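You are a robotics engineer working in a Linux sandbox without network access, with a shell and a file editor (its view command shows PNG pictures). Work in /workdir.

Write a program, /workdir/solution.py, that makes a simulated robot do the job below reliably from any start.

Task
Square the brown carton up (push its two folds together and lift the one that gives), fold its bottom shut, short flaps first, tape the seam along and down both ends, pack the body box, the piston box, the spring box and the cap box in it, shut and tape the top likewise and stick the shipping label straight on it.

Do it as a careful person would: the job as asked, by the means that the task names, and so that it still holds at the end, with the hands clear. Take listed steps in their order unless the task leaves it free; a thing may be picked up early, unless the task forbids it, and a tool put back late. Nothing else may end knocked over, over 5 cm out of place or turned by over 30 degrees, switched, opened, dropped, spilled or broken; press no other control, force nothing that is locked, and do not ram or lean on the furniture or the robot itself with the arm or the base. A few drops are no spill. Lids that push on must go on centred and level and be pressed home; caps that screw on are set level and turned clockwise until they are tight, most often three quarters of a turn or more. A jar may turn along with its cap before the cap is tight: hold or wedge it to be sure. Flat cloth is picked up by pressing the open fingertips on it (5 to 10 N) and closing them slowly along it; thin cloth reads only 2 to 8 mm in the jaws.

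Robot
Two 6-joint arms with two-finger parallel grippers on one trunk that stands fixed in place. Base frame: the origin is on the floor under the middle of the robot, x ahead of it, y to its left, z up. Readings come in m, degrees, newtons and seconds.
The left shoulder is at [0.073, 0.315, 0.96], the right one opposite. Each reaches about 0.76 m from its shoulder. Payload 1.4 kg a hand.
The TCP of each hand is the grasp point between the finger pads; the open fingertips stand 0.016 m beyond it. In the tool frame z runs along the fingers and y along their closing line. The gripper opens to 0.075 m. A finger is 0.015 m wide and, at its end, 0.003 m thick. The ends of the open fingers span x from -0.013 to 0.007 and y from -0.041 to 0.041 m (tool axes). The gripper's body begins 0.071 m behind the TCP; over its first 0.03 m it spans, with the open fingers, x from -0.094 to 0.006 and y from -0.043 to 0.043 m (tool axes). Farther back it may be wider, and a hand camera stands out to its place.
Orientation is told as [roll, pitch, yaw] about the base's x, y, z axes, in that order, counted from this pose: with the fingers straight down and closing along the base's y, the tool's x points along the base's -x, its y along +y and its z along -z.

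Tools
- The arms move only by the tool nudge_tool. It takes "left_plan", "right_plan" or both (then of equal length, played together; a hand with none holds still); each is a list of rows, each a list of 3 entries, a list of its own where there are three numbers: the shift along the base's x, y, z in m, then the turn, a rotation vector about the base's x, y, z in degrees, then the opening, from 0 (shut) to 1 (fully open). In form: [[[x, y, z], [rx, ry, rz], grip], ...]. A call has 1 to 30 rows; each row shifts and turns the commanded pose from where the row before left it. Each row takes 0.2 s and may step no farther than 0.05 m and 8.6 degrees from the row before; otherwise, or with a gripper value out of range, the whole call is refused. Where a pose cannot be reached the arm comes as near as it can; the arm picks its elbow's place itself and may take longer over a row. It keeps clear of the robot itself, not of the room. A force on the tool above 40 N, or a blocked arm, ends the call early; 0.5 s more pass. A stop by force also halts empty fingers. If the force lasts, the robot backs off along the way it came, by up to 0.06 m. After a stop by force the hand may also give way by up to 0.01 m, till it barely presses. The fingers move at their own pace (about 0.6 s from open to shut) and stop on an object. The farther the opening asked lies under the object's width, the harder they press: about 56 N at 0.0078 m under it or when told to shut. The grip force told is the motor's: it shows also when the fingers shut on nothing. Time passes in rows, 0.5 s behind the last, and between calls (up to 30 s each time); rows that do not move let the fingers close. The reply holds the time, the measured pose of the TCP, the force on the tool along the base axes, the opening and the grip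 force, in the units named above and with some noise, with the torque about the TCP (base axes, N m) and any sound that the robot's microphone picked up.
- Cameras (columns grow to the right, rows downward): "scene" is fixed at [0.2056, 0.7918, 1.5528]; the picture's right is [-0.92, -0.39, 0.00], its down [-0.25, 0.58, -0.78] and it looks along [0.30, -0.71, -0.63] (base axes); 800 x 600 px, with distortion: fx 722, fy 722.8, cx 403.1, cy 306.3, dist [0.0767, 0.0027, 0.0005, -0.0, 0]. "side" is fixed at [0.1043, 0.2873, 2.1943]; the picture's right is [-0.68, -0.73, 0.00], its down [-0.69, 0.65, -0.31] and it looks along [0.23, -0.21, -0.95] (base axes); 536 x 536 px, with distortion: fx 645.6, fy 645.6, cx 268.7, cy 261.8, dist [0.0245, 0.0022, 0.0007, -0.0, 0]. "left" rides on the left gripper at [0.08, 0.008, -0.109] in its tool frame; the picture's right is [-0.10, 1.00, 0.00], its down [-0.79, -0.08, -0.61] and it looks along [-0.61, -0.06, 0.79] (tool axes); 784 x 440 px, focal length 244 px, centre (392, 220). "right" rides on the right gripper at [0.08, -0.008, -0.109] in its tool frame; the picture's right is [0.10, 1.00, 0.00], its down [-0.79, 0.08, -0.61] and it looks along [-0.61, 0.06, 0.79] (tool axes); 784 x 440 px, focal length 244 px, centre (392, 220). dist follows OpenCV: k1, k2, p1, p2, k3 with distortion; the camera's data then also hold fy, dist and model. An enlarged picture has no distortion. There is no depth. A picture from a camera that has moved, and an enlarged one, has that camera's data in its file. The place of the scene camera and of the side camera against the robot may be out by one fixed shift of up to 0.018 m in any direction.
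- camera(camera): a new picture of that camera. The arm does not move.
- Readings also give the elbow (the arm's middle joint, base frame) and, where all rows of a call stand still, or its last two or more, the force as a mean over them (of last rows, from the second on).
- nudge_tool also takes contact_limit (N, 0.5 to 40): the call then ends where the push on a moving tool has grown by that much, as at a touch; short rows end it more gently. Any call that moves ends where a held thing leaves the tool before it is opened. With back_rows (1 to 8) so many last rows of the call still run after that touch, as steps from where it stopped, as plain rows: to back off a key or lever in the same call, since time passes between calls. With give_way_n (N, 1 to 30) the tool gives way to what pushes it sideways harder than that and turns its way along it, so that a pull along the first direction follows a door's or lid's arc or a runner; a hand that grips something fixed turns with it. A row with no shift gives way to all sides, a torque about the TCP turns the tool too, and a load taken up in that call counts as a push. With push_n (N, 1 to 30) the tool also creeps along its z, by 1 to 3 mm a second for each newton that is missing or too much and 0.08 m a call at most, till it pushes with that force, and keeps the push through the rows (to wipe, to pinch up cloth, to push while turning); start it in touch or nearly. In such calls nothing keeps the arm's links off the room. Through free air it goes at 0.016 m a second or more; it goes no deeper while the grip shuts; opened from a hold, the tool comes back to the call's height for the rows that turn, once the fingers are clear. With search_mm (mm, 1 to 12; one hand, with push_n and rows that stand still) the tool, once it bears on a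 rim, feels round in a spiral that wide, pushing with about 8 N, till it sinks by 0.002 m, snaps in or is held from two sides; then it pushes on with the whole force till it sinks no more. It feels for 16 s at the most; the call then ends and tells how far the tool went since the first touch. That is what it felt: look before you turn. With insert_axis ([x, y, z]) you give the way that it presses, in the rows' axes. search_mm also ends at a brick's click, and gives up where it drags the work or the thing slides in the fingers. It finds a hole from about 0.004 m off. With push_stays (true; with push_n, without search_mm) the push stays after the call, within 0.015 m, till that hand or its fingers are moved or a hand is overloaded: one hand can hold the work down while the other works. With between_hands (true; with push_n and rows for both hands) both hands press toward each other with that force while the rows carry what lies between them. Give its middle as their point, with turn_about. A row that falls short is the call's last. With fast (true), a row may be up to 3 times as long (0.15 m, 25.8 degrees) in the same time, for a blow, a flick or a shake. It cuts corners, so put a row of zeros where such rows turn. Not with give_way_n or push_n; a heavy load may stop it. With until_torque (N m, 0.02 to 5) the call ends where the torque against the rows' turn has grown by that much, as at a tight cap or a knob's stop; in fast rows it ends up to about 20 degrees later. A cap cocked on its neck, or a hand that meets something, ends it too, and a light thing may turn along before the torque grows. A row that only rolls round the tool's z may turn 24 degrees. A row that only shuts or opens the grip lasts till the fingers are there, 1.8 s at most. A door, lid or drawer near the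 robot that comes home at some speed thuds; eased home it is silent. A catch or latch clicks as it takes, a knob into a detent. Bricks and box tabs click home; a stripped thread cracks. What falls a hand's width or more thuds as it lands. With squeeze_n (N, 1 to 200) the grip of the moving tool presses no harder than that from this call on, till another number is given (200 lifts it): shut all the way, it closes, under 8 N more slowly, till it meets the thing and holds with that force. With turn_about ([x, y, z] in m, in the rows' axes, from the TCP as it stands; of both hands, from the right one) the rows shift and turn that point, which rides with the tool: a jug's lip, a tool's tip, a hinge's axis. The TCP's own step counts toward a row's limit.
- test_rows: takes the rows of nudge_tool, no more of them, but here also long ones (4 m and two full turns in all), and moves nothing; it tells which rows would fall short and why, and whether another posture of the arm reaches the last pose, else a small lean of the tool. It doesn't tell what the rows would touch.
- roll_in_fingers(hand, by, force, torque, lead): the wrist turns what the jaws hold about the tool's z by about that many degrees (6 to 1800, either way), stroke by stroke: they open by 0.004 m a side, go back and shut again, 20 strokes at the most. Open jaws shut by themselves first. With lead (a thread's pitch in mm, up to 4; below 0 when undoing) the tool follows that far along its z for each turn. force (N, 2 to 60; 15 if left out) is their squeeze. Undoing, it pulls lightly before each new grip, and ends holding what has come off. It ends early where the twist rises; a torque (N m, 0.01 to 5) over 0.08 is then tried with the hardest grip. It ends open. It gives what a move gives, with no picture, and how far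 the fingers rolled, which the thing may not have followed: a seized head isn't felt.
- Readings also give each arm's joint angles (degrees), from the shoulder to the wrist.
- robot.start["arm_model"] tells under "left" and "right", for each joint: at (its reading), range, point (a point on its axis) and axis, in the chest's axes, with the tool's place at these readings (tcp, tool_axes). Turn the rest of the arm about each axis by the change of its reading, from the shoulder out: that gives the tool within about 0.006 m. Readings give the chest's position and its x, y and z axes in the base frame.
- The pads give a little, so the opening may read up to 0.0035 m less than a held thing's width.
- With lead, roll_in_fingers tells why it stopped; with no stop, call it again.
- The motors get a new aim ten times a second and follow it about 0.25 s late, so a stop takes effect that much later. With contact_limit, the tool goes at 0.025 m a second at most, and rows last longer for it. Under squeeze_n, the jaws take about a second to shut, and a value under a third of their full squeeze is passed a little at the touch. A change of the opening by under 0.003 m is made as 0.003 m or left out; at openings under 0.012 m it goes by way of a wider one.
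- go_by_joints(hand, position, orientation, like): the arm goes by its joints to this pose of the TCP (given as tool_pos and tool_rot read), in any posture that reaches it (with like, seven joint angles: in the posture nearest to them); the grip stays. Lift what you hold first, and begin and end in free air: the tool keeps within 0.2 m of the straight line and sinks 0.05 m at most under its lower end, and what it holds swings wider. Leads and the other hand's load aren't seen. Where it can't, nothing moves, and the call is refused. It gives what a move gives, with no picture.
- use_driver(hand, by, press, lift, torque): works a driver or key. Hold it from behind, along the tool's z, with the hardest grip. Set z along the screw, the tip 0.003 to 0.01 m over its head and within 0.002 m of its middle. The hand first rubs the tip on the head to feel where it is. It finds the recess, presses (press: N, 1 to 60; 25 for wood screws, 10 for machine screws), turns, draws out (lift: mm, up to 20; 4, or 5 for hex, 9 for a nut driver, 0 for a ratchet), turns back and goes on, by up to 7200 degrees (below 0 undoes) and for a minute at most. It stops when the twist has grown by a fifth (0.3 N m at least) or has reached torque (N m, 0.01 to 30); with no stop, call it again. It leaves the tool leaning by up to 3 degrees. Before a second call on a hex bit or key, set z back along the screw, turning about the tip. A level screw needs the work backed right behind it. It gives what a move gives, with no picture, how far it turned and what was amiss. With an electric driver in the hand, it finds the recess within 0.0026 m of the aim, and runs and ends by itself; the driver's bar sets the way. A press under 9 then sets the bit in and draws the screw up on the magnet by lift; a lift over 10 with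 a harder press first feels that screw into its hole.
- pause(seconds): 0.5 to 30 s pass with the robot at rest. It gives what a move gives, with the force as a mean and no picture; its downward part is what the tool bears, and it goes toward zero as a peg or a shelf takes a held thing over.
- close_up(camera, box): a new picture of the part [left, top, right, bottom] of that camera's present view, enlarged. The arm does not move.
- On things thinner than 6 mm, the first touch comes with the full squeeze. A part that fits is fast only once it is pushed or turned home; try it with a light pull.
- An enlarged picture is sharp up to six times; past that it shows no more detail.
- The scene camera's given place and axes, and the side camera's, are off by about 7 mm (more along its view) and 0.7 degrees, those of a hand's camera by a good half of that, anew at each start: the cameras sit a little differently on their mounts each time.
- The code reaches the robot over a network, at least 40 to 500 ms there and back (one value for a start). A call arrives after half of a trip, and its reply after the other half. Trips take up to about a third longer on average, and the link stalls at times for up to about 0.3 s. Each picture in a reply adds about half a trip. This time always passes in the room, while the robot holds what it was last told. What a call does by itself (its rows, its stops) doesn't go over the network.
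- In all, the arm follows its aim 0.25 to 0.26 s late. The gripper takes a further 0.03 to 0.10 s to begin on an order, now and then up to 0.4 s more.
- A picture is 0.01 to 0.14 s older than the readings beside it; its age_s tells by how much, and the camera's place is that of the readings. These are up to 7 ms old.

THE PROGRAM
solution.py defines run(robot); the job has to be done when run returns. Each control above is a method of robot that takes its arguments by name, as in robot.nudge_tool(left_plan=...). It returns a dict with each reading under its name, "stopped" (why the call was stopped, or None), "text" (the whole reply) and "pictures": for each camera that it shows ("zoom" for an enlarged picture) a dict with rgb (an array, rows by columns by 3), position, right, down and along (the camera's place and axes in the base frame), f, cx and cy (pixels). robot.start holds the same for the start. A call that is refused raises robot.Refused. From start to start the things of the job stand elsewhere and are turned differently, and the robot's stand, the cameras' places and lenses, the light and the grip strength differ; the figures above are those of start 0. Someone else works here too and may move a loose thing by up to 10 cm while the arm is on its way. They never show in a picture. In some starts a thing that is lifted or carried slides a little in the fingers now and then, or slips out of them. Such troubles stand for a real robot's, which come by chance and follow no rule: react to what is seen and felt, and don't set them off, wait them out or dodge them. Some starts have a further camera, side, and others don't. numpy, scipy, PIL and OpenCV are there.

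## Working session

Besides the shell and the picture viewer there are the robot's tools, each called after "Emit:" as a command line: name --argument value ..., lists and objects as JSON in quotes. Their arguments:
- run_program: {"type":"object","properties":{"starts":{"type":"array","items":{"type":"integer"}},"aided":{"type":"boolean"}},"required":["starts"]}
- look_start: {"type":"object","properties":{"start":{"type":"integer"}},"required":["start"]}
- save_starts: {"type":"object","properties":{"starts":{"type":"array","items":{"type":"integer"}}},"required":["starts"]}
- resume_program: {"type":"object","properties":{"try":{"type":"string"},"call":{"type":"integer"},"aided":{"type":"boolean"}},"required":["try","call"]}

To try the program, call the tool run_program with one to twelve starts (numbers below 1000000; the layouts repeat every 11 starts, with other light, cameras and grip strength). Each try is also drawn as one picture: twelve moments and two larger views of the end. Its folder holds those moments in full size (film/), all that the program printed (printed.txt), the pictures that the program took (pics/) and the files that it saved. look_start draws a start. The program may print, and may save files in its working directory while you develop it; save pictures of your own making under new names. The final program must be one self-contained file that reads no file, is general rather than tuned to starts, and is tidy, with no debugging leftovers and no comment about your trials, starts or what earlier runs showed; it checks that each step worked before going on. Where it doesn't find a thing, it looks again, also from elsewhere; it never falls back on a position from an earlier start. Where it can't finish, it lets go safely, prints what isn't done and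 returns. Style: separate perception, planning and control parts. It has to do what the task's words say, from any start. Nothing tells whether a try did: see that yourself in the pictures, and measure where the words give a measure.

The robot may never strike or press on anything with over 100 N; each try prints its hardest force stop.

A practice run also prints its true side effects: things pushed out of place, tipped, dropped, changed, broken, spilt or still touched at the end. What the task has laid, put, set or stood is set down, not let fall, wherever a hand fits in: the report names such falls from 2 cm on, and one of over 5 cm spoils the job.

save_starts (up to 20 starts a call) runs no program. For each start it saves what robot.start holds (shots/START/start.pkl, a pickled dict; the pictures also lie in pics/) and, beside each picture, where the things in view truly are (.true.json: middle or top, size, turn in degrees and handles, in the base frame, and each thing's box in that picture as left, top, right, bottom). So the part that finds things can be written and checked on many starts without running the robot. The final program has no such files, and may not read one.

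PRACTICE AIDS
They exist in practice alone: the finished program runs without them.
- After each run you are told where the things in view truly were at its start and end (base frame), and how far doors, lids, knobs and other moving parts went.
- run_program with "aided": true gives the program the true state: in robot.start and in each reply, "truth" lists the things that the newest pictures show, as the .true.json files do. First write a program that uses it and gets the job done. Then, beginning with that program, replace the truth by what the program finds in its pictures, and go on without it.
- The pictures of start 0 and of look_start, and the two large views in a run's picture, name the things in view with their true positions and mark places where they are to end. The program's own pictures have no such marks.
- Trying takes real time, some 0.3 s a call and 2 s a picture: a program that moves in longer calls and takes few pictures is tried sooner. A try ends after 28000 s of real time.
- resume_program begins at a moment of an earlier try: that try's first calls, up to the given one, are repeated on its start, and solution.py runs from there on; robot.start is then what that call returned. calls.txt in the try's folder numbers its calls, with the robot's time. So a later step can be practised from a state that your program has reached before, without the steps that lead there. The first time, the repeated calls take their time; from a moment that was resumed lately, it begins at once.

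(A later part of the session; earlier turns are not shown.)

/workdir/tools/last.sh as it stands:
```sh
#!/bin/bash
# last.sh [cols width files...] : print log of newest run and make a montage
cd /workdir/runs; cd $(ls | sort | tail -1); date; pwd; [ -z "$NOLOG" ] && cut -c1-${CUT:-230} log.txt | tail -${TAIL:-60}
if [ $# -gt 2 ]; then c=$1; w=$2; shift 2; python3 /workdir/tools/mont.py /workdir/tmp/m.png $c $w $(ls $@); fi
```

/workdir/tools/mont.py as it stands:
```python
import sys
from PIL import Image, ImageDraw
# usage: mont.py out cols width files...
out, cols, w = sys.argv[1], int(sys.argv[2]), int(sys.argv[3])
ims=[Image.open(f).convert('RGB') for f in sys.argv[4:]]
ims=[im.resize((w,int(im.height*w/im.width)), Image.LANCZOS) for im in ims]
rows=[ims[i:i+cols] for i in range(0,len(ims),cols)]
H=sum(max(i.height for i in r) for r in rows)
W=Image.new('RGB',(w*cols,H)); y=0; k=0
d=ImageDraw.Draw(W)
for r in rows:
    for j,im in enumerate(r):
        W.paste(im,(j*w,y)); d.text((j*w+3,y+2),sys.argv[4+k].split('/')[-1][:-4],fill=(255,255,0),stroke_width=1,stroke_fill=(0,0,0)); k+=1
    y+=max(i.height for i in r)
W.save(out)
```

```bash
cd /workdir && ls && cat exp/a6.py && cat exp/m1.py && wc -l src/*.py
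```

```text
__pycache__
exp
old
pics
runs
shots
solution.py
src
start0
tmp
tools
def creep(P, plan, along, inward, press, sink, tilt_step=0):
    arms = P.arms; start = arms.goal['right'][0]; tip = arms.tip('right')
    for k in range(1, 18):
        arms.move(right=(start.shifted(k * 0.0025 * along), press * inward), hold=0)
        log('        roller', 1000 * (plan.rim.inv() * arms.tip('right')))
        if (arms.tip("right") - tip) @ inward > sink or DRY and k > 5: return
    raise Failed('no corner')
def run(robot):
    P, arms, world, cp = begin(robot, ('034_start5', 'long'))
    try:
        P.take_gun(P.taping_grasp)
        plan, _ = Taping.plan(world, P.gun_in_hand.inv(), P.seam_hold)
        ax = plan.rim.R[:, 0]
        arms.point['right'] = P.gun_in_hand * ROLLER
        arms.travel(world.room(), right=plan.rolling(-plan.FOOT, 0.025)[0].shifted(0.03 * Z))
        arms.move(right=plan.rolling(-plan.FOOT, 0.012)[0], step=0.015)
        arms.settle('right', within=0.002)
        P.plan = plan; cp('wall')
        for w in (-plan.FOOT + 0.003, -plan.WALL - 0.02):
            q = inverse('right', plan.rolling(w)[0])[0]; J = plan.rim.R.T @ jacobian('right', q, arms.point['right'])[:3]; log(np.linalg.inv(J / JOINT_STIFFNESS @ J.T).round())
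        q = inverse('right', plan.rolling(plan.CORNER)[0])[0]; J = plan.rim.R.T @ jacobian('right', q, arms.point['right'])[:3]; log(np.linalg.inv(J / JOINT_STIFFNESS @ J.T).round())
        arms.move(right=[(plan.rolling(-plan.FOOT)[0], 2.5 * ax), (plan.rolling(-plan.WALL - 0.02)[0], 2.5 * ax)], step=0.005)
        off = (plan.rim.inv() * arms.tip('right'))[0] + plan.END; log('x off', off)
        creep(P, plan, Z, ax, 2.5, 0.007)
        P.watch()
        x = (plan.rim.inv() * arms.tip('right'))[0]
        arms.move(right=(arms.pose('right'), -4 * Z))
        arms.move(right=(plan.rolling(-0.06)[0], -4 * Z), step=0.006)
        P.watch()
        arms.push(left=-2 * Z)
        lifted = arms.pose('left').shifted(0.03 * Z)
        arms.move(left=[lifted, plan.steady.shifted(0.03 * Z), plan.steady.shifted(0.004 * Z), (plan.steady, -8 * Z)], grips={'left': 0}, step=0.02)
        arms.move(right=[(plan.rolling(w)[0], -n * Z) for w, n in ((-0.04, 4), (0.0, 3), (0.03, 2), (0.06, 2.5), (0.088, 2.5))], step=0.008)
        P.watch(); cp('top')
        creep(P, plan, ax, -Z, 2.5, 0.005)
        P.watch()
        z = (plan.rim.inv() * arms.tip('right'))[2]
        for dz in (0, 0.006, 0.012, 0.025, 0.045):
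            arms.move(right=(plan.hand(plan.END + off, z - dz), -3 * ax), step=0.004)
            log('        roller', 1000 * (plan.rim.inv() * arms.tip('right')))
        P.watch()
        for tilt, out in ((50, 0), (45, 0.001), (40, 0.003), (32, 0.006)):
            arms.move(right=(plan.hand(plan.END + off + out, z - 0.045, tilt), -3 * ax), turn=3)
            log('        roller', tilt, 1000 * (plan.rim.inv() * arms.tip('right')))
        arms.move(right=[plan.rolling(plan.FOOT, 0.035, 32)[0], plan.rolling(plan.FOOT, 0.035, 32)[0].shifted(0.08 * Z)], step=0.015)
        arms.point['right'] = FINGERTIP
        arms.push(left=-1 * Z)
        arms.move(left=arms.pose('left').shifted(0.05 * Z))
        P.watch()
        P.put_gun(P.stand); cp('taped')
        peek_tape(P)
    except (Failed, AssertionError) as e:
        log('!! FAILED', e)
def begin(robot, resume=None):
    robot = Counted(robot); arms = Arms(robot)
    if resume:
        S = restore(*resume, arms); P = S['packer']; P.arms = arms
    else:
        n = which(robot); world = World(n); P = Packer(arms, world)
        if n % 11 in World.OFFSETS: arms.offset = dict(zip(SIDE, map(np.array, World.OFFSETS[n % 11])))
    WORLD.append(P.world)
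    def cp(name):
        del P.arms; checkpoint(name, arms, {'packer': P}); P.arms = arms
    return P, arms, P.world, cp
def peek(P, hand, target, eye, name, radius=0.09):
    arms = P.arms
    arms.travel(P.world.room(), **{hand: plan_look(P.world.room(), hand, target, eye, arms.shape(hand))})
    _CAMS[hand] = arms.picture(hand); zoom(arms, hand, target, radius, name)
def peek_tape(P):
    rim = rim_of(P.world.carton)[0]
    peek(P, 'left', rim * vec(0.11, 0, -0.02), rim * vec(0.22, -0.10, 0.08), 'near')
    peek(P, 'left', rim * vec(-0.11, 0, -0.02), rim * vec(-0.19, -0.14, 0.08), 'far')
  191 src/control.py
   89 src/dev.py
  205 src/geom.py
   10 src/keys.py
   49 src/model.py
  550 src/plan.py
  188 src/space.py
  315 src/steps.py
  189 src/vision.py
   58 src/world_dev.py
 1844 total
```

Emit:
resume_program --try "034_start5" --call 213 --aided true

```text
start 5: the program ran to its end; ended at 449 s after 70 calls; force stops 0; side effects: none; picture: runs/036_start5/film.png
truly, at the start (base frame, m): brown carton middle [0.545, 0.173, 0.742], turned -88.0 degrees; body box middle [0.437, 0.437, 0.762], turned -88.0 degrees; brown carton inside top [0.503, 0.172, 0.818], turned -88.0 degrees; piston box middle [0.437, 0.349, 0.762], turned -93.0 degrees; spring box middle [0.559, 0.437, 0.762], turned -91.0 degrees; cap box middle [0.559, 0.349, 0.762], turned -87.0 degrees; shipping label middle [0.433, -0.351, 0.815], turned -106.0 degrees; brown carton back bottom flap middle [0.464, 0.021, 0.751], turned to 0.0 degrees (shut 90.0, open 0.0); brown carton right bottom flap middle [0.468, -0.009, 0.744], turned to -0.0 degrees (shut 90.0, open 0.0); brown carton front bottom flap middle [0.459, 0.171, 0.742], turned to 0.0 degrees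 (shut 90.0, open 0.0); brown carton left bottom flap middle [0.462, 0.201, 0.748], turned to 0.0 degrees (shut 90.0, open 0.0); brown carton back wall middle [0.55, 0.023, 0.751], turned to 178.0 degrees (shut 90.0, open 0.0); brown carton left wall middle [0.544, 0.203, 0.748], turned to 2.0 degrees (shut 90.0, open 0.0); red tape gun middle [0.538, -0.175, 0.769], turned -2.0 degrees; grey goods tray middle [0.498, 0.393, 0.745], turned -90.0 degrees; brown carton back top flap middle [0.636, 0.026, 0.751], turned to 0.0 degrees (shut 90.0, open 0.0)
truly, at the end (base frame, m): brown carton middle [0.454, -0.069, 0.864], turned -19.0 degrees; body box middle [0.437, 0.437, 0.762], turned -88.0 degrees; brown carton inside top [0.48, 0.004, 0.906], turned -19.0 degrees; piston box middle [0.437, 0.349, 0.762], turned -93.0 degrees; spring box middle [0.559, 0.437, 0.762], turned -91.0 degrees; cap box middle [0.559, 0.349, 0.762], turned -87.0 degrees; shipping label middle [0.433, -0.351, 0.815], turned -106.0 degrees; brown carton right bottom flap middle [0.547, -0.019, 0.909], turned to 88.3 degrees (shut 90.0, open 0.0); red tape gun middle [0.423, -0.205, 0.769], turned 167.0 degrees; brown carton right wall middle [0.583, -0.032, 0.864], turned to 88.5 degrees (shut 90.0, open 0.0); brown carton back bottom flap middle [0.499, 0.046, 0.935], turned to 53.1 degrees (shut 90.0, open 0.0); brown carton front bottom flap middle [0.465, -0.04, 0.935], turned to 53.0 degrees (shut 90.0, open 0.0); brown carton front top flap middle [0.455, -0.068, 0.778], turned to 1.3 degrees (shut 90.0, open 0.0); label feeder middle [0.458, -0.358, 0.777], turned -106.0 degrees; brown carton back wall middle [0.509, 0.075, 0.864], turned to 91.5 degrees (shut 90.0, open 0.0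); brown carton right top flap middle [0.583, -0.033, 0.782], turned to 0.0 degrees (shut 90.0, open 0.0)
truly, parts that move: brown carton back bottom flap turns from 90 (shut) to 0 (open) degrees: 0 at the start, -1.4 to 90.3 on the way, 53.1 at the end; brown carton right bottom flap turns from 90 (shut) to 0 (open) degrees: -0 at the start, -0 to 90.2 on the way, 88.3 at the end; brown carton front bottom flap turns from 90 (shut) to 0 (open) degrees: 0 at the start, -1.5 to 90.4 on the way, 53 at the end; brown carton left bottom flap turns from 90 (shut) to 0 (open) degrees: 0 at the start, 0 to 90.1 on the way, 88.3 at the end; brown carton back wall turns from 90 (shut) to 0 (open) degrees: 178 at the start, 90.9 to 178 on the way, 91.5 at the end; brown carton left wall turns from 90 (shut) to 0 (open) degrees: 2 at the start, 2 to 89.1 on the way, 88.5 at the end; brown carton back top flap turns from 90 (shut) to 0 (open) degrees: 0 at the start, 0 to 2.5 on the way, 0.4 at the end; brown carton right wall turns from 90 (shut) to 0 (open) degrees: 87.4 at the start, 87.4 to 89.1 on the way, 88.5 at the end
```

```bash
cd /workdir && TAIL=120 CUT=170 tools/last.sh 2 640 near.png far.png
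```

```text
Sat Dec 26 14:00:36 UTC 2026
/workdir/runs/036_start5
214 take_gun t340 R 477 -201 845 e -1 -3 -1/0 0 0 F -1 0 -0 w54
215 take_gun t341 R 478 -201 771 e 0 -3 -0/0 0 0 F 1 1 0 w54
216 settle t342 R 478 -199 771 e 1 -1 -0/0 -0 0 F 2 -0 -1 w54
217 set_grip t344 R 479 -199 770 e 1 -1 -1/0 -0 -0 F 1 1 -0 w22
218 take_gun t346 R 479 -200 849 e 1 -2 -7/-0 -1 -0 F -1 -0 -5 w22
   plan tape [ 12.99   5.07  57.82   0.07  80.   -40.7  -65.18] 0.535
219 run t356 R 609 -42 1095 e 1 -1 -12/-0 2 -0 F 0 -0 -4 w22
220 run t358 R 597 -40 1063 e 1 -2 -14/-0 3 -0 F 2 -1 -4 w22
221 settle t358 R 597 -38 1074 e 1 -1 -3/0 0 -0 F 0 -0 -5 w22
222 settle t359 R 595 -37 1076 e -1 0 -1/0 -0 -0 F 1 -0 -5 w22
== checkpoint wall call 222
[[ 90.  40.  72.]
 [ 40. 373. 164.]
 [ 72. 164. 213.]]
[[ 88.  37.  67.]
 [ 37. 365. 153.]
 [ 67. 153. 202.]]
[[624. 665. 405.]
 [665. 920. 517.]
 [405. 517. 367.]]
223 run t362 R 584 -35 1099 e -1 -2 0/-0 -0 -0 F 2 -2 -5 w22
x off -0.0
224 creep t362 R 584 -35 1101 e -1 -2 -1/-0 -0 -0 F 2 -2 -6 w22
        roller [-120.8      2.483  -14.267]
225 creep t363 R 584 -35 1102 e -0 -2 -1/-0 -0 -0 F 3 -0 -5 w22
        roller [-121.164    2.586  -12.373]
226 creep t364 R 584 -35 1106 e -1 -2 -0/-0 -0 -0 F 2 -2 -5 w22
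        roller [-120.781    2.349   -8.567]
227 creep t365 R 584 -35 1109 e -1 -2 0/-0 -0 -0 F 1 -1 -5 w22
        roller [-120.645    2.486   -5.769]
228 creep t365 R 581 -32 1116 e -4 1 4/-0 -0 0 F 1 -1 -4 w22
        roller [-117.051   -0.003    0.671]
229 creep t366 R 580 -31 1118 e -4 2 4/0 0 0 F -0 -0 -4 w22
        roller [-115.044   -0.315    2.997]
230 creep t367 R 581 -31 1119 e -4 2 3/0 0 0 F 1 -1 -4 w22
        roller [-114.567   -0.479    4.355]
231 creep t368 R 581 -31 1121 e -4 2 2/0 1 0 F 1 -1 -4 w22
        roller [-113.181   -0.209    6.286]
   carton [ 0.454 -0.068  0.863] x [ 0.94 -0.34 -0.  ] y [ 0.  0. -1.] open 88 kb=90 fb=90 lb=90 rb=90 n 9 fit 0.0017
      gun true-FK [-0.    -0.     0.005] roller in rim [-0.113 -0.002  0.007] ['red tape gun']
235 run t370 R 582 -32 1118 e 1 -1 -3/-1 -0 -0 F 3 1 -3 w22
236 run t372 R 550 -21 1124 e 2 -1 -6/-0 1 -1 F 2 0 -1 w22
   carton [ 0.454 -0.069  0.863] x [ 0.94 -0.34 -0.  ] y [ 0.  0. -1.] open 88 kb=90 fb=90 lb=90 rb=90 n 9 fit 0.0019
      gun true-FK [-0.001 -0.     0.005] roller in rim [-0.061  0.001  0.009] ['red tape gun']
239 push t374 L 407 35 934 e 3 -0 5/-0 -1 1 F 1 1 4 w28
240 run t379 L 436 105 919 e -3 1 -3/-0 1 0 F -0 -0 10 w0
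   ! 240  ['heard: rip']
242 run t388 R 264 76 1075 e -2 -5 -0/-0 1 -0 F 0 -0 -1 w22
   carton [ 0.455 -0.068  0.863] x [ 0.94 -0.33  0.  ] y [ 0.  0. -1.] open 88 kb=88 fb=86 lb=90 rb=90 n 9 fit 0.0019
      gun true-FK [-0.004  0.002  0.005] roller in rim [0.091 0.006 0.013] ['red tape gun']
== checkpoint top call 244
245 creep t390 R 262 77 1075 e -2 -4 -0/-0 1 -0 F 1 -1 -2 w22
        roller [93.167  5.969 13.072]
246 creep t390 R 260 78 1076 e -2 -4 -0/-0 1 -0 F 1 1 -2 w22
        roller [95.02   6.437 13.733]
247 creep t391 R 258 78 1076 e -2 -5 -0/-0 1 -0 F 2 1 -2 w22
        roller [97.03   6.523 13.726]
248 creep t392 R 255 79 1075 e -3 -5 -0/-0 1 -0 F 1 2 -3 w22
        roller [100.197   6.418  13.605]
249 creep t393 R 251 81 1075 e -4 -4 -1/-0 1 0 F 0 1 -1 w22
        roller [104.979   5.625  11.998]
250 creep t394 R 247 82 1070 e -6 -4 -5/-1 2 1 F 1 2 -4 w22
   ! 250  ['heard: rip']
        roller [112.017   6.997   5.133]
   carton [ 0.455 -0.068  0.863] x [ 0.94 -0.34  0.  ] y [ 0. -0. -1.] open 88 kb=84 fb=53 lb=89 rb=90 n 9 fit 0.0019
      gun true-FK [-0.004  0.003  0.004] roller in rim [0.112 0.006 0.005] ['red tape gun']
253 run t397 R 237 85 1059 e 10 -10 5/-0 -2 -3 F -0 -0 -3 w22
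        roller [101.406  12.599  16.202]
254 run t398 R 237 86 1059 e 11 -9 11/1 -3 -3 F -0 1 -2 w22
        roller [101.139   9.565  15.724]
255 run t399 R 236 86 1057 e 10 -9 15/2 -3 -3 F -1 0 -2 w22
        roller [101.552   7.852  14.619]
256 run t401 R 236 87 1051 e 10 -8 22/3 -4 -3 F -0 0 -1 w22
        roller [101.324   3.79    9.43 ]
257 run t402 R 233 89 1043 e 7 -6 34/5 -5 -3 F -1 1 -0 w22
        roller [103.182  -3.238   3.062]
   carton [ 0.455 -0.068  0.863] x [ 0.94 -0.34 -0.  ] y [-0.  0. -1.] open 88 kb=87 fb=53 lb=89 rb=90 n 9 fit 0.0020
      gun true-FK [-0.006  0.004  0.005] roller in rim [ 0.104 -0.004  0.003] ['red tape gun']
260 run t404 R 250 83 1063 e 4 -6 34/4 -5 -2 F -2 -0 -3 w22
        roller 50 [103.575  -7.675   3.644]
261 run t406 R 261 78 1074 e 3 -6 35/4 -6 -2 F -2 -0 -3 w22
        roller 45 [104.164  -9.153   3.772]
262 run t407 R 274 73 1084 e 4 -7 35/5 -6 -1 F -3 1 -4 w22
        roller 40 [104.338 -11.667   4.032]
263 run t408 R 295 65 1097 e 3 -7 36/4 -6 -2 F -2 1 -3 w22
        roller 32 [104.781 -13.239   4.328]
264 run t410 R 259 76 1149 e -5 -6 6/1 -1 0 F -0 1 -5 w22
265 push t412 L 436 106 925 e 0 1 5/-1 -2 -0 F 2 0 4 w0
266 run t413 L 434 107 975 e -3 1 0/-0 0 0 F 1 -1 -0 w0
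   carton [ 0.454 -0.069  0.863] x [ 0.94 -0.33 -0.  ] y [-0.  0. -1.] open 88 kb=53 fb=53 lb=88 rb=88 n 9 fit 0.0015
      gun true-FK [-0.003  0.003  0.002] roller in rim [0.157 0.001 0.048] ['red tape gun']
270 put_gun t423 R 481 -204 854 e 3 -3 -2/0 -1 0 F -0 -1 -4 w22
271 put_gun t425 R 478 -203 779 e -0 -2 -3/0 -0 0 F -1 0 -4 w22
272 settle t426 R 477 -202 777 e -2 -1 -5/0 0 -0 F -2 -0 -4 w22
273 settle t426 R 479 -201 780 e 0 -0 -2/-0 -0 0 F -1 0 -4 w22
274 put_gun t428 R 483 -202 773 e 4 -1 3/-0 -1 0 F 1 1 2 w22
275 set_grip t429 R 479 -202 769 e 1 -1 -2/-0 -0 0 F 0 0 1 w53
276 put_gun t431 R 477 -202 846 e -1 -1 1/-1 0 0 F 2 0 -1 w53
== checkpoint taped call 276
   plan look [ -0.     0.    -0.    54.77 -12.31  94.64] 0.579
278 peek t440 L 315 56 927 e -1 1 0/-0 -0 0 F 1 -0 -0 w0
   plan look [ -0.04   0.01   0.    39.3  -54.94  99.6 ] 0.121
281 peek t448 L 601 -40 981 e -2 -0 -1/0 0 0 F -4 1 -1 w0
```

View /workdir/tmp/m.png

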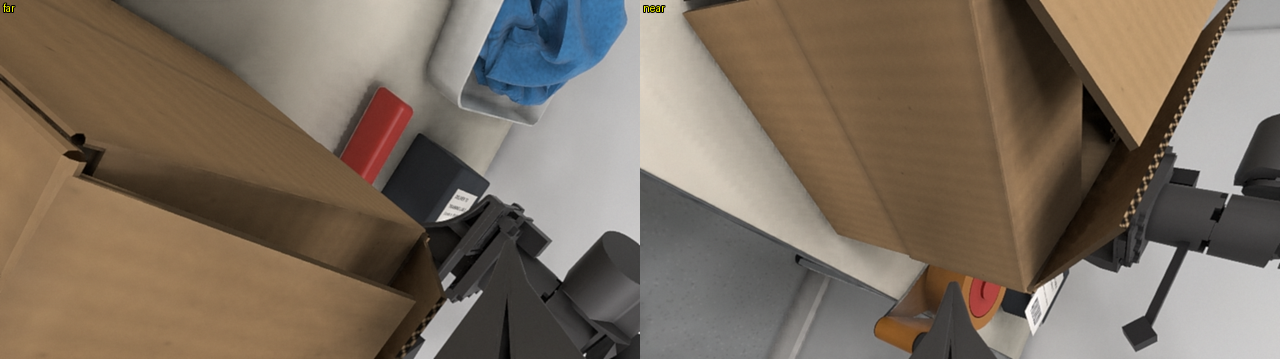

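```bash
cd /workdir && sed -n '/^214/,$p' runs/034_start5/printed.txt | cut -c1-170 | head -90; ls runs/036_start5 runs/036_start5/film; echo; cat runs/035_start5/printed.txt | cut -c1-170 | head -60
```

```text
runs/036_start5:
calls.txt
cp_taped.pkl
cp_top.pkl
cp_wall.pkl
far.pkl
far.png
film
film.png
log.txt
near.pkl
near.png
pics
printed.txt
solution.py
z232.pkl
z232.png
z237.pkl
z237.png
z243.pkl
z243.png
z251.pkl
z251.png
z258.pkl
z258.png
z267.pkl
z267.png

runs/036_start5/film:
00_272s.png
01_287s.png
02_302s.png
03_320s.png
04_340s.png
05_358s.png
06_358s.png
07_368s.png
08_388s.png
09_410s.png
10_439s.png
11_449s.png
```

```bash
cd /workdir && cat src/control.py && sed -n '/^class Taping/,/^CAMERA/p' src/plan.py
```

```text
# ---------------------------------------------------------------------------
# Control
# ---------------------------------------------------------------------------

JOINT_DRAG = np.array([0.22, 0.9, 0.45, 0.45, 0.58, 0.42])
NO_FORCE = np.zeros(3)
MAX_GIVE = 0.105


class Failed(Exception):
    """A step of the job did not work."""


class Arms:
    """Moves the two soft arms, aiming off so that they stand where wanted and push as wanted."""

    def __init__(self, robot):
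        self.robot = robot
        self.reading = robot.start
        self.offset = {hand: np.zeros(6) for hand in SIDE}
        self.order = {hand: self._told(hand) for hand in SIDE}
        self.goal = {hand: (self.pose(hand), NO_FORCE) for hand in SIDE}
        self.drag = {hand: np.zeros(6) for hand in SIDE}
        self.trim = {hand: np.zeros(6) for hand in SIDE}
        self.grip = {hand: min(1.0, self.width(hand) / FULL_OPENING) for hand in SIDE}
        self.point = {hand: FINGERTIP for hand in SIDE}
        self.load = {hand: None for hand in SIDE}
        self.held = {hand: None for hand in SIDE}
        self.astray = set()

    def _told(self, hand):
        return Pose(self.reading[hand + '_tool_pos'], from_rpy(self.reading[hand + '_tool_rot']))

    def joints(self, hand):
        return inverse(hand, self._told(hand))[0] + self.offset[hand]

    def pose(self, hand):
        return forward(hand, self.joints(hand))

    def tip(self, hand):
        return self.pose(hand) * self.point[hand]

    def width(self, hand):
        return self.reading[hand + '_width']

    def force(self, hand):
        return np.array(self.reading[hand + '_force'], float)

    def shape(self, hand):
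        return hand_spheres(self.width(hand), self.held[hand])

    def spheres(self, hand):
        return arm_spheres(hand, self.joints(hand), self.shape(hand))

    def _aimed(self, hand, q, step, force):
        """The order under which the arm, arriving by this step, stands at q and pushes with this force."""
        self.drag[hand] = np.clip(self.drag[hand] + step / 0.15, -1, 1)
        slope = jacobian(hand, q, self.point[hand])[:3]
        torque = slope.T @ force
        torque *= MAX_GIVE / max(MAX_GIVE, np.linalg.norm(slope @ (torque / JOINT_STIFFNESS)))
        if self.load[hand] is not None:
            middle, weight = self.load[hand]
            torque = torque + jacobian(hand, q, middle)[2] * weight
        q = q - self.offset[hand] + np.degrees(torque / JOINT_STIFFNESS) + JOINT_DRAG * self.drag[hand] + self.trim[hand]
        return forward(hand, np.clip(q, JOINT_RANGE[:, 0] + 0.5, JOINT_RANGE[:, 1] - 0.5))

    def _play(self, ways, grips, hold, **options):
        """Run lists of (joint angles, force), one for each moving hand. Tells whether they ran to the end."""
        orders = {hand: [] for hand in ways}
        for hand, way in ways.items():
            last = inverse(hand, self.goal[hand][0])[0]
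            for q, force in way:
                orders[hand].append(self._aimed(hand, q, q - last, force))
                last = q
            self.goal[hand] = (forward(hand, last), way[-1][1])
            self.grip[hand] = grips.get(hand, self.grip[hand])
        plans = {hand: [] for hand in ways}
        for k in range(len(next(iter(orders.values())))):
            gaps = [self.order[hand].gap(orders[hand][k]) for hand in ways]
            n = max(1, *(math.ceil(max(distance / 0.049, angle / 8.4)) for distance, angle in gaps))
            for hand in ways:
                a, b = self.order[hand], orders[hand][k]
                row = [((b.p - a.p) / n).tolist(), (rotvec(b.R @ a.R.T) / n).tolist(), float(self.grip[hand])]
                plans[hand] += [row] * n
                self.order[hand] = b
        for hand in ways:
            plans[hand] += [[[0.0] * 3, [0.0] * 3, float(self.grip[hand])]] * hold
        for k in range(0, len(next(iter(plans.values()))), 30):
            self.reading = self.robot.nudge_tool(**{hand + '_plan': plans[hand][k:k + 30] for hand in ways}, **options)
            short = 'out of reach' in self.reading['text']
            if self.reading['stopped'] or short:
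                for hand in ways:
                    self.order[hand], self.goal[hand] = self._told(hand), (self.pose(hand), NO_FORCE)
                self.astray |= set(ways) if short else set()
                trace(self, ways)  #DEV
                return False
        trace(self, ways)  #DEV
        return True

    def move(self, left=None, right=None, grips=None, step=0.03, turn=6.0, hold=1, **options):
        """Go in straight lines through poses, or (pose, force) pairs; two hands keep in step."""
        grips = grips or {}
        keys = {hand: [key if isinstance(key, tuple) else (key, NO_FORCE) for key in (way if isinstance(way, list) else [way])]
                for hand, way in (('left', left), ('right', right)) if way is not None}
        count = max([len(way) for way in keys.values()] + [1])
        for hand in grips:
            keys.setdefault(hand, [self.goal[hand]])
        keys = {hand: [self.goal[hand]] + way + way[-1:] * (count - len(way)) for hand, way in keys.items()}
        ways = {hand: [] for hand in keys}
        for k in range(count):
            legs = {hand: way[k:k + 2] for hand, way in keys.items()}
            n = max(1, *(math.ceil(max(*(np.array(a.gap(b)) / (step, turn)), np.linalg.norm(g - f) / 2.5) - 1e-6)
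                         for (a, f), (b, g) in legs.values()))
            for hand, ((a, f), (b, g)) in legs.items():
                ways[hand] += [(inverse(hand, a.toward(b, s))[0], f + s * (g - f)) for s in np.arange(1, n + 1) / n]
        return self._play(ways, grips, hold, **options)

    def steer(self, keys, extra, spare):
        """Go to each hand's (pose, expected force), pushing with `extra` besides, and correct that by the miss, up to `spare`."""
        if not self.move(**{hand: (pose, force + extra.get(hand, NO_FORCE)) for hand, (pose, force) in keys.items()}, hold=0):
            raise Failed('an arm was stopped')
        for hand, (pose, _) in keys.items():
            slope = jacobian(hand, self.joints(hand), self.point[hand])[:3]
            give = slope / JOINT_STIFFNESS @ slope.T + 0.001 * np.eye(3)
            force = extra.get(hand, NO_FORCE) + 0.7 * np.linalg.solve(give, pose * self.point[hand] - self.tip(hand))
            extra[hand] = force * spare / max(spare, np.linalg.norm(force))

    def push(self, hold=1, **forces):
        """Push with these forces from where the hands stand."""
        return self.move(**{hand: (self.pose(hand), force) for hand, force in forces.items()}, hold=hold)

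    def settle(self, *hands, within=0.0015):
        """Correct the aim of hands in free air till they stand where they were sent."""
        for _ in range(3):
            errors = {hand: inverse(hand, self.goal[hand][0])[0] - self.joints(hand) for hand in hands
                      if np.linalg.norm(self.goal[hand][0] * self.point[hand] - self.tip(hand)) > within}
            if not errors:
                return
            for hand, error in errors.items():
                onward = error * self.drag[hand] > 0.05
                self.trim[hand] = np.clip(self.trim[hand] + np.where(onward, error, 0), -1.5, 1.5)
                self.drag[hand] = np.where(np.abs(error) > 0.1, np.sign(error), self.drag[hand])
            self.move(**{hand: self.goal[hand] for hand in errors}, hold=0)

    def set_grip(self, hold=3, **grips):
        return self.move(grips=grips, hold=hold)

    def wait(self, seconds):
        self.reading = self.robot.pause(seconds=seconds)

    def travel(self, room, left=None, right=None, grips=None):
        """Go through free air to these poses, round the room's blocks and each other."""
        grips = grips or {}
        goals = {hand: pose for hand, pose in (('left', left), ('right', right)) if pose is not None}
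        for hand in self.astray & set(goals):
            told = self._told(hand)
            self.reading = self.robot.go_by_joints(hand=hand, position=told.p.tolist(), orientation=to_rpy(told.R).tolist())
            self.order[hand] = told
            self.astray.discard(hand)
        for hand in goals:
            self.trim[hand] = np.zeros(6)
        shapes = {hand: hand_spheres(max(self.width(hand), FULL_OPENING * grips.get(hand, 0)), self.held[hand]) for hand in SIDE}
        options = []
        for turns in itertools.permutations(goals):
            spheres, ways, gap = {hand: self.spheres(hand) for hand in SIDE}, {}, 1.0
            for hand in turns:
                ways[hand], least = route(hand, self.pose(hand), goals[hand], room, shapes[hand], spheres[OTHER[hand]])
                spheres[hand], gap = arm_spheres(hand, ways[hand][-1], shapes[hand]), min(gap, least)
            options.append((gap, ways))
            if gap > 0.012:
                break
        gap, ways = max(options, key=lambda option: option[0])
        if gap < 0.012: log('   !! route gap', round(gap, 3), list(ways))  #DEV
        if gap < -0.01:
            raise Failed('there is no free way for the arms')
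        count = max(len(way) for way in ways.values())
        together = {hand: way + way[-1:] * (count - len(way)) for hand, way in ways.items()}
        legs = [{hand: way} for hand, way in ways.items()]
        if len(ways) == 2 and all(clearance(arm_spheres('left', a, shapes['left']), arm_spheres('right', b, shapes['right'])) > 0.05
                                  for a, b in zip(together['left'], together['right'])):
            legs = [together]
        for leg in legs:
            if not self._play({hand: [(q, NO_FORCE) for q in way] for hand, way in leg.items()}, grips, 1):
                raise Failed('an arm was stopped on its way')

    def picture(self, camera, box=None):
        reply = self.robot.camera(camera=camera) if box is None else self.robot.close_up(camera=camera, box=[int(v) for v in box])
        seen(self, reply)  #DEV
        return reply['pictures'][camera if box is None else 'zoom']
class Taping:
    """The roller goes up the far end, along the seam and down the near end, while the left hand holds the carton."""

    END = LENGTH / 2 + CARD + ROLLER_RADIUS
    TOP = CARD + ROLLER_RADIUS
    CORNER = LENGTH / 2 + CARD
    WALL = CORNER + math.pi / 2 * ROLLER_RADIUS
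    FOOT = WALL + TAPE_DROP
    BOUNDS = [(0, 14), (0, 40), (54, 70), (-0.07, 0.09)] + NATURAL

    def __init__(self, world, grasp, first_tilt, middle_tilt, last_tilt, place, *turns):
        self.rim, self.grasp = rim_of(world.carton)[0], grasp
        self.tilts = first_tilt, middle_tilt, last_tilt
        point = self.rim * vec(place, -WIDTH / 2 + 0.012, CARD)
        self.steady = pressing(point, natural('left', point, *turns), -Z)

    def tilt(self, place):
        return np.interp(place, (-self.END, -0.04, self.END - 0.02), self.tilts)

    def hand(self, place, height, tilt=None):
        return taping_gun(self.rim, place, height, self.tilt(place) if tilt is None else tilt) * self.grasp

    def rolling(self, way, off=0.0, tilt=None):
        """The hand when the roller has come this far past the middle of the top, and the way into the card there."""
        flat, bend = LENGTH / 2 + CARD, math.pi / 2 * ROLLER_RADIUS
        angle = min(max(abs(way) - flat, 0.0), bend) / ROLLER_RADIUS
        normal = vec(math.copysign(math.sin(angle), way), 0, math.cos(angle))
        point = vec(np.clip(way, -flat, flat), 0, CARD - max(abs(way) - flat - bend, 0.0)) + (ROLLER_RADIUS + off) * normal
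        return self.hand(point[0], point[2], tilt), -self.rim.R @ normal

    @classmethod
    def plan(cls, world, grasp, seam_hold):
        room = rooms_with(world, [[(way, 90) for way in (X, -X, Y, -Y)]])[0]
        clutter = Room(world.clutter(gun=False) + [TABLE])
        gun = hand_spheres(0.022, placed(grasp.inv(), GUN_SPHERES))

        def score(*values):
            plan = cls(world, grasp, *values)
            early = [plan.hand(-cls.END - 0.015, -TAPE_DROP), plan.hand(-0.06, cls.TOP)]
            late = [plan.hand(place, cls.TOP) for place in (-0.06, 0.02, cls.END)] + [plan.hand(cls.END, -TAPE_DROP, tilt) for tilt in (None, 25)]
            marks = [ease(room, seam_hold, hand, {'left': SEAM_HAND, 'right': gun}, None) for hand in early]
            marks += [ease(room, right=early[0], shapes={'right': gun}, fingers=clutter)]
            return blend(marks + [ease(room, plan.steady, hand, {'right': gun}, None) for hand in late] + [1.2])

        values, mark = best(score, cls.BOUNDS, enough=0.3)
        log('   plan tape', values.round(2), mark)  #DEV
        return cls(world, grasp, *values), mark


CAMERA_AXES = np.array([[0, 1, 0], [-0.79, 0, -0.61], [-0.61, 0, 0.79]]).T
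```

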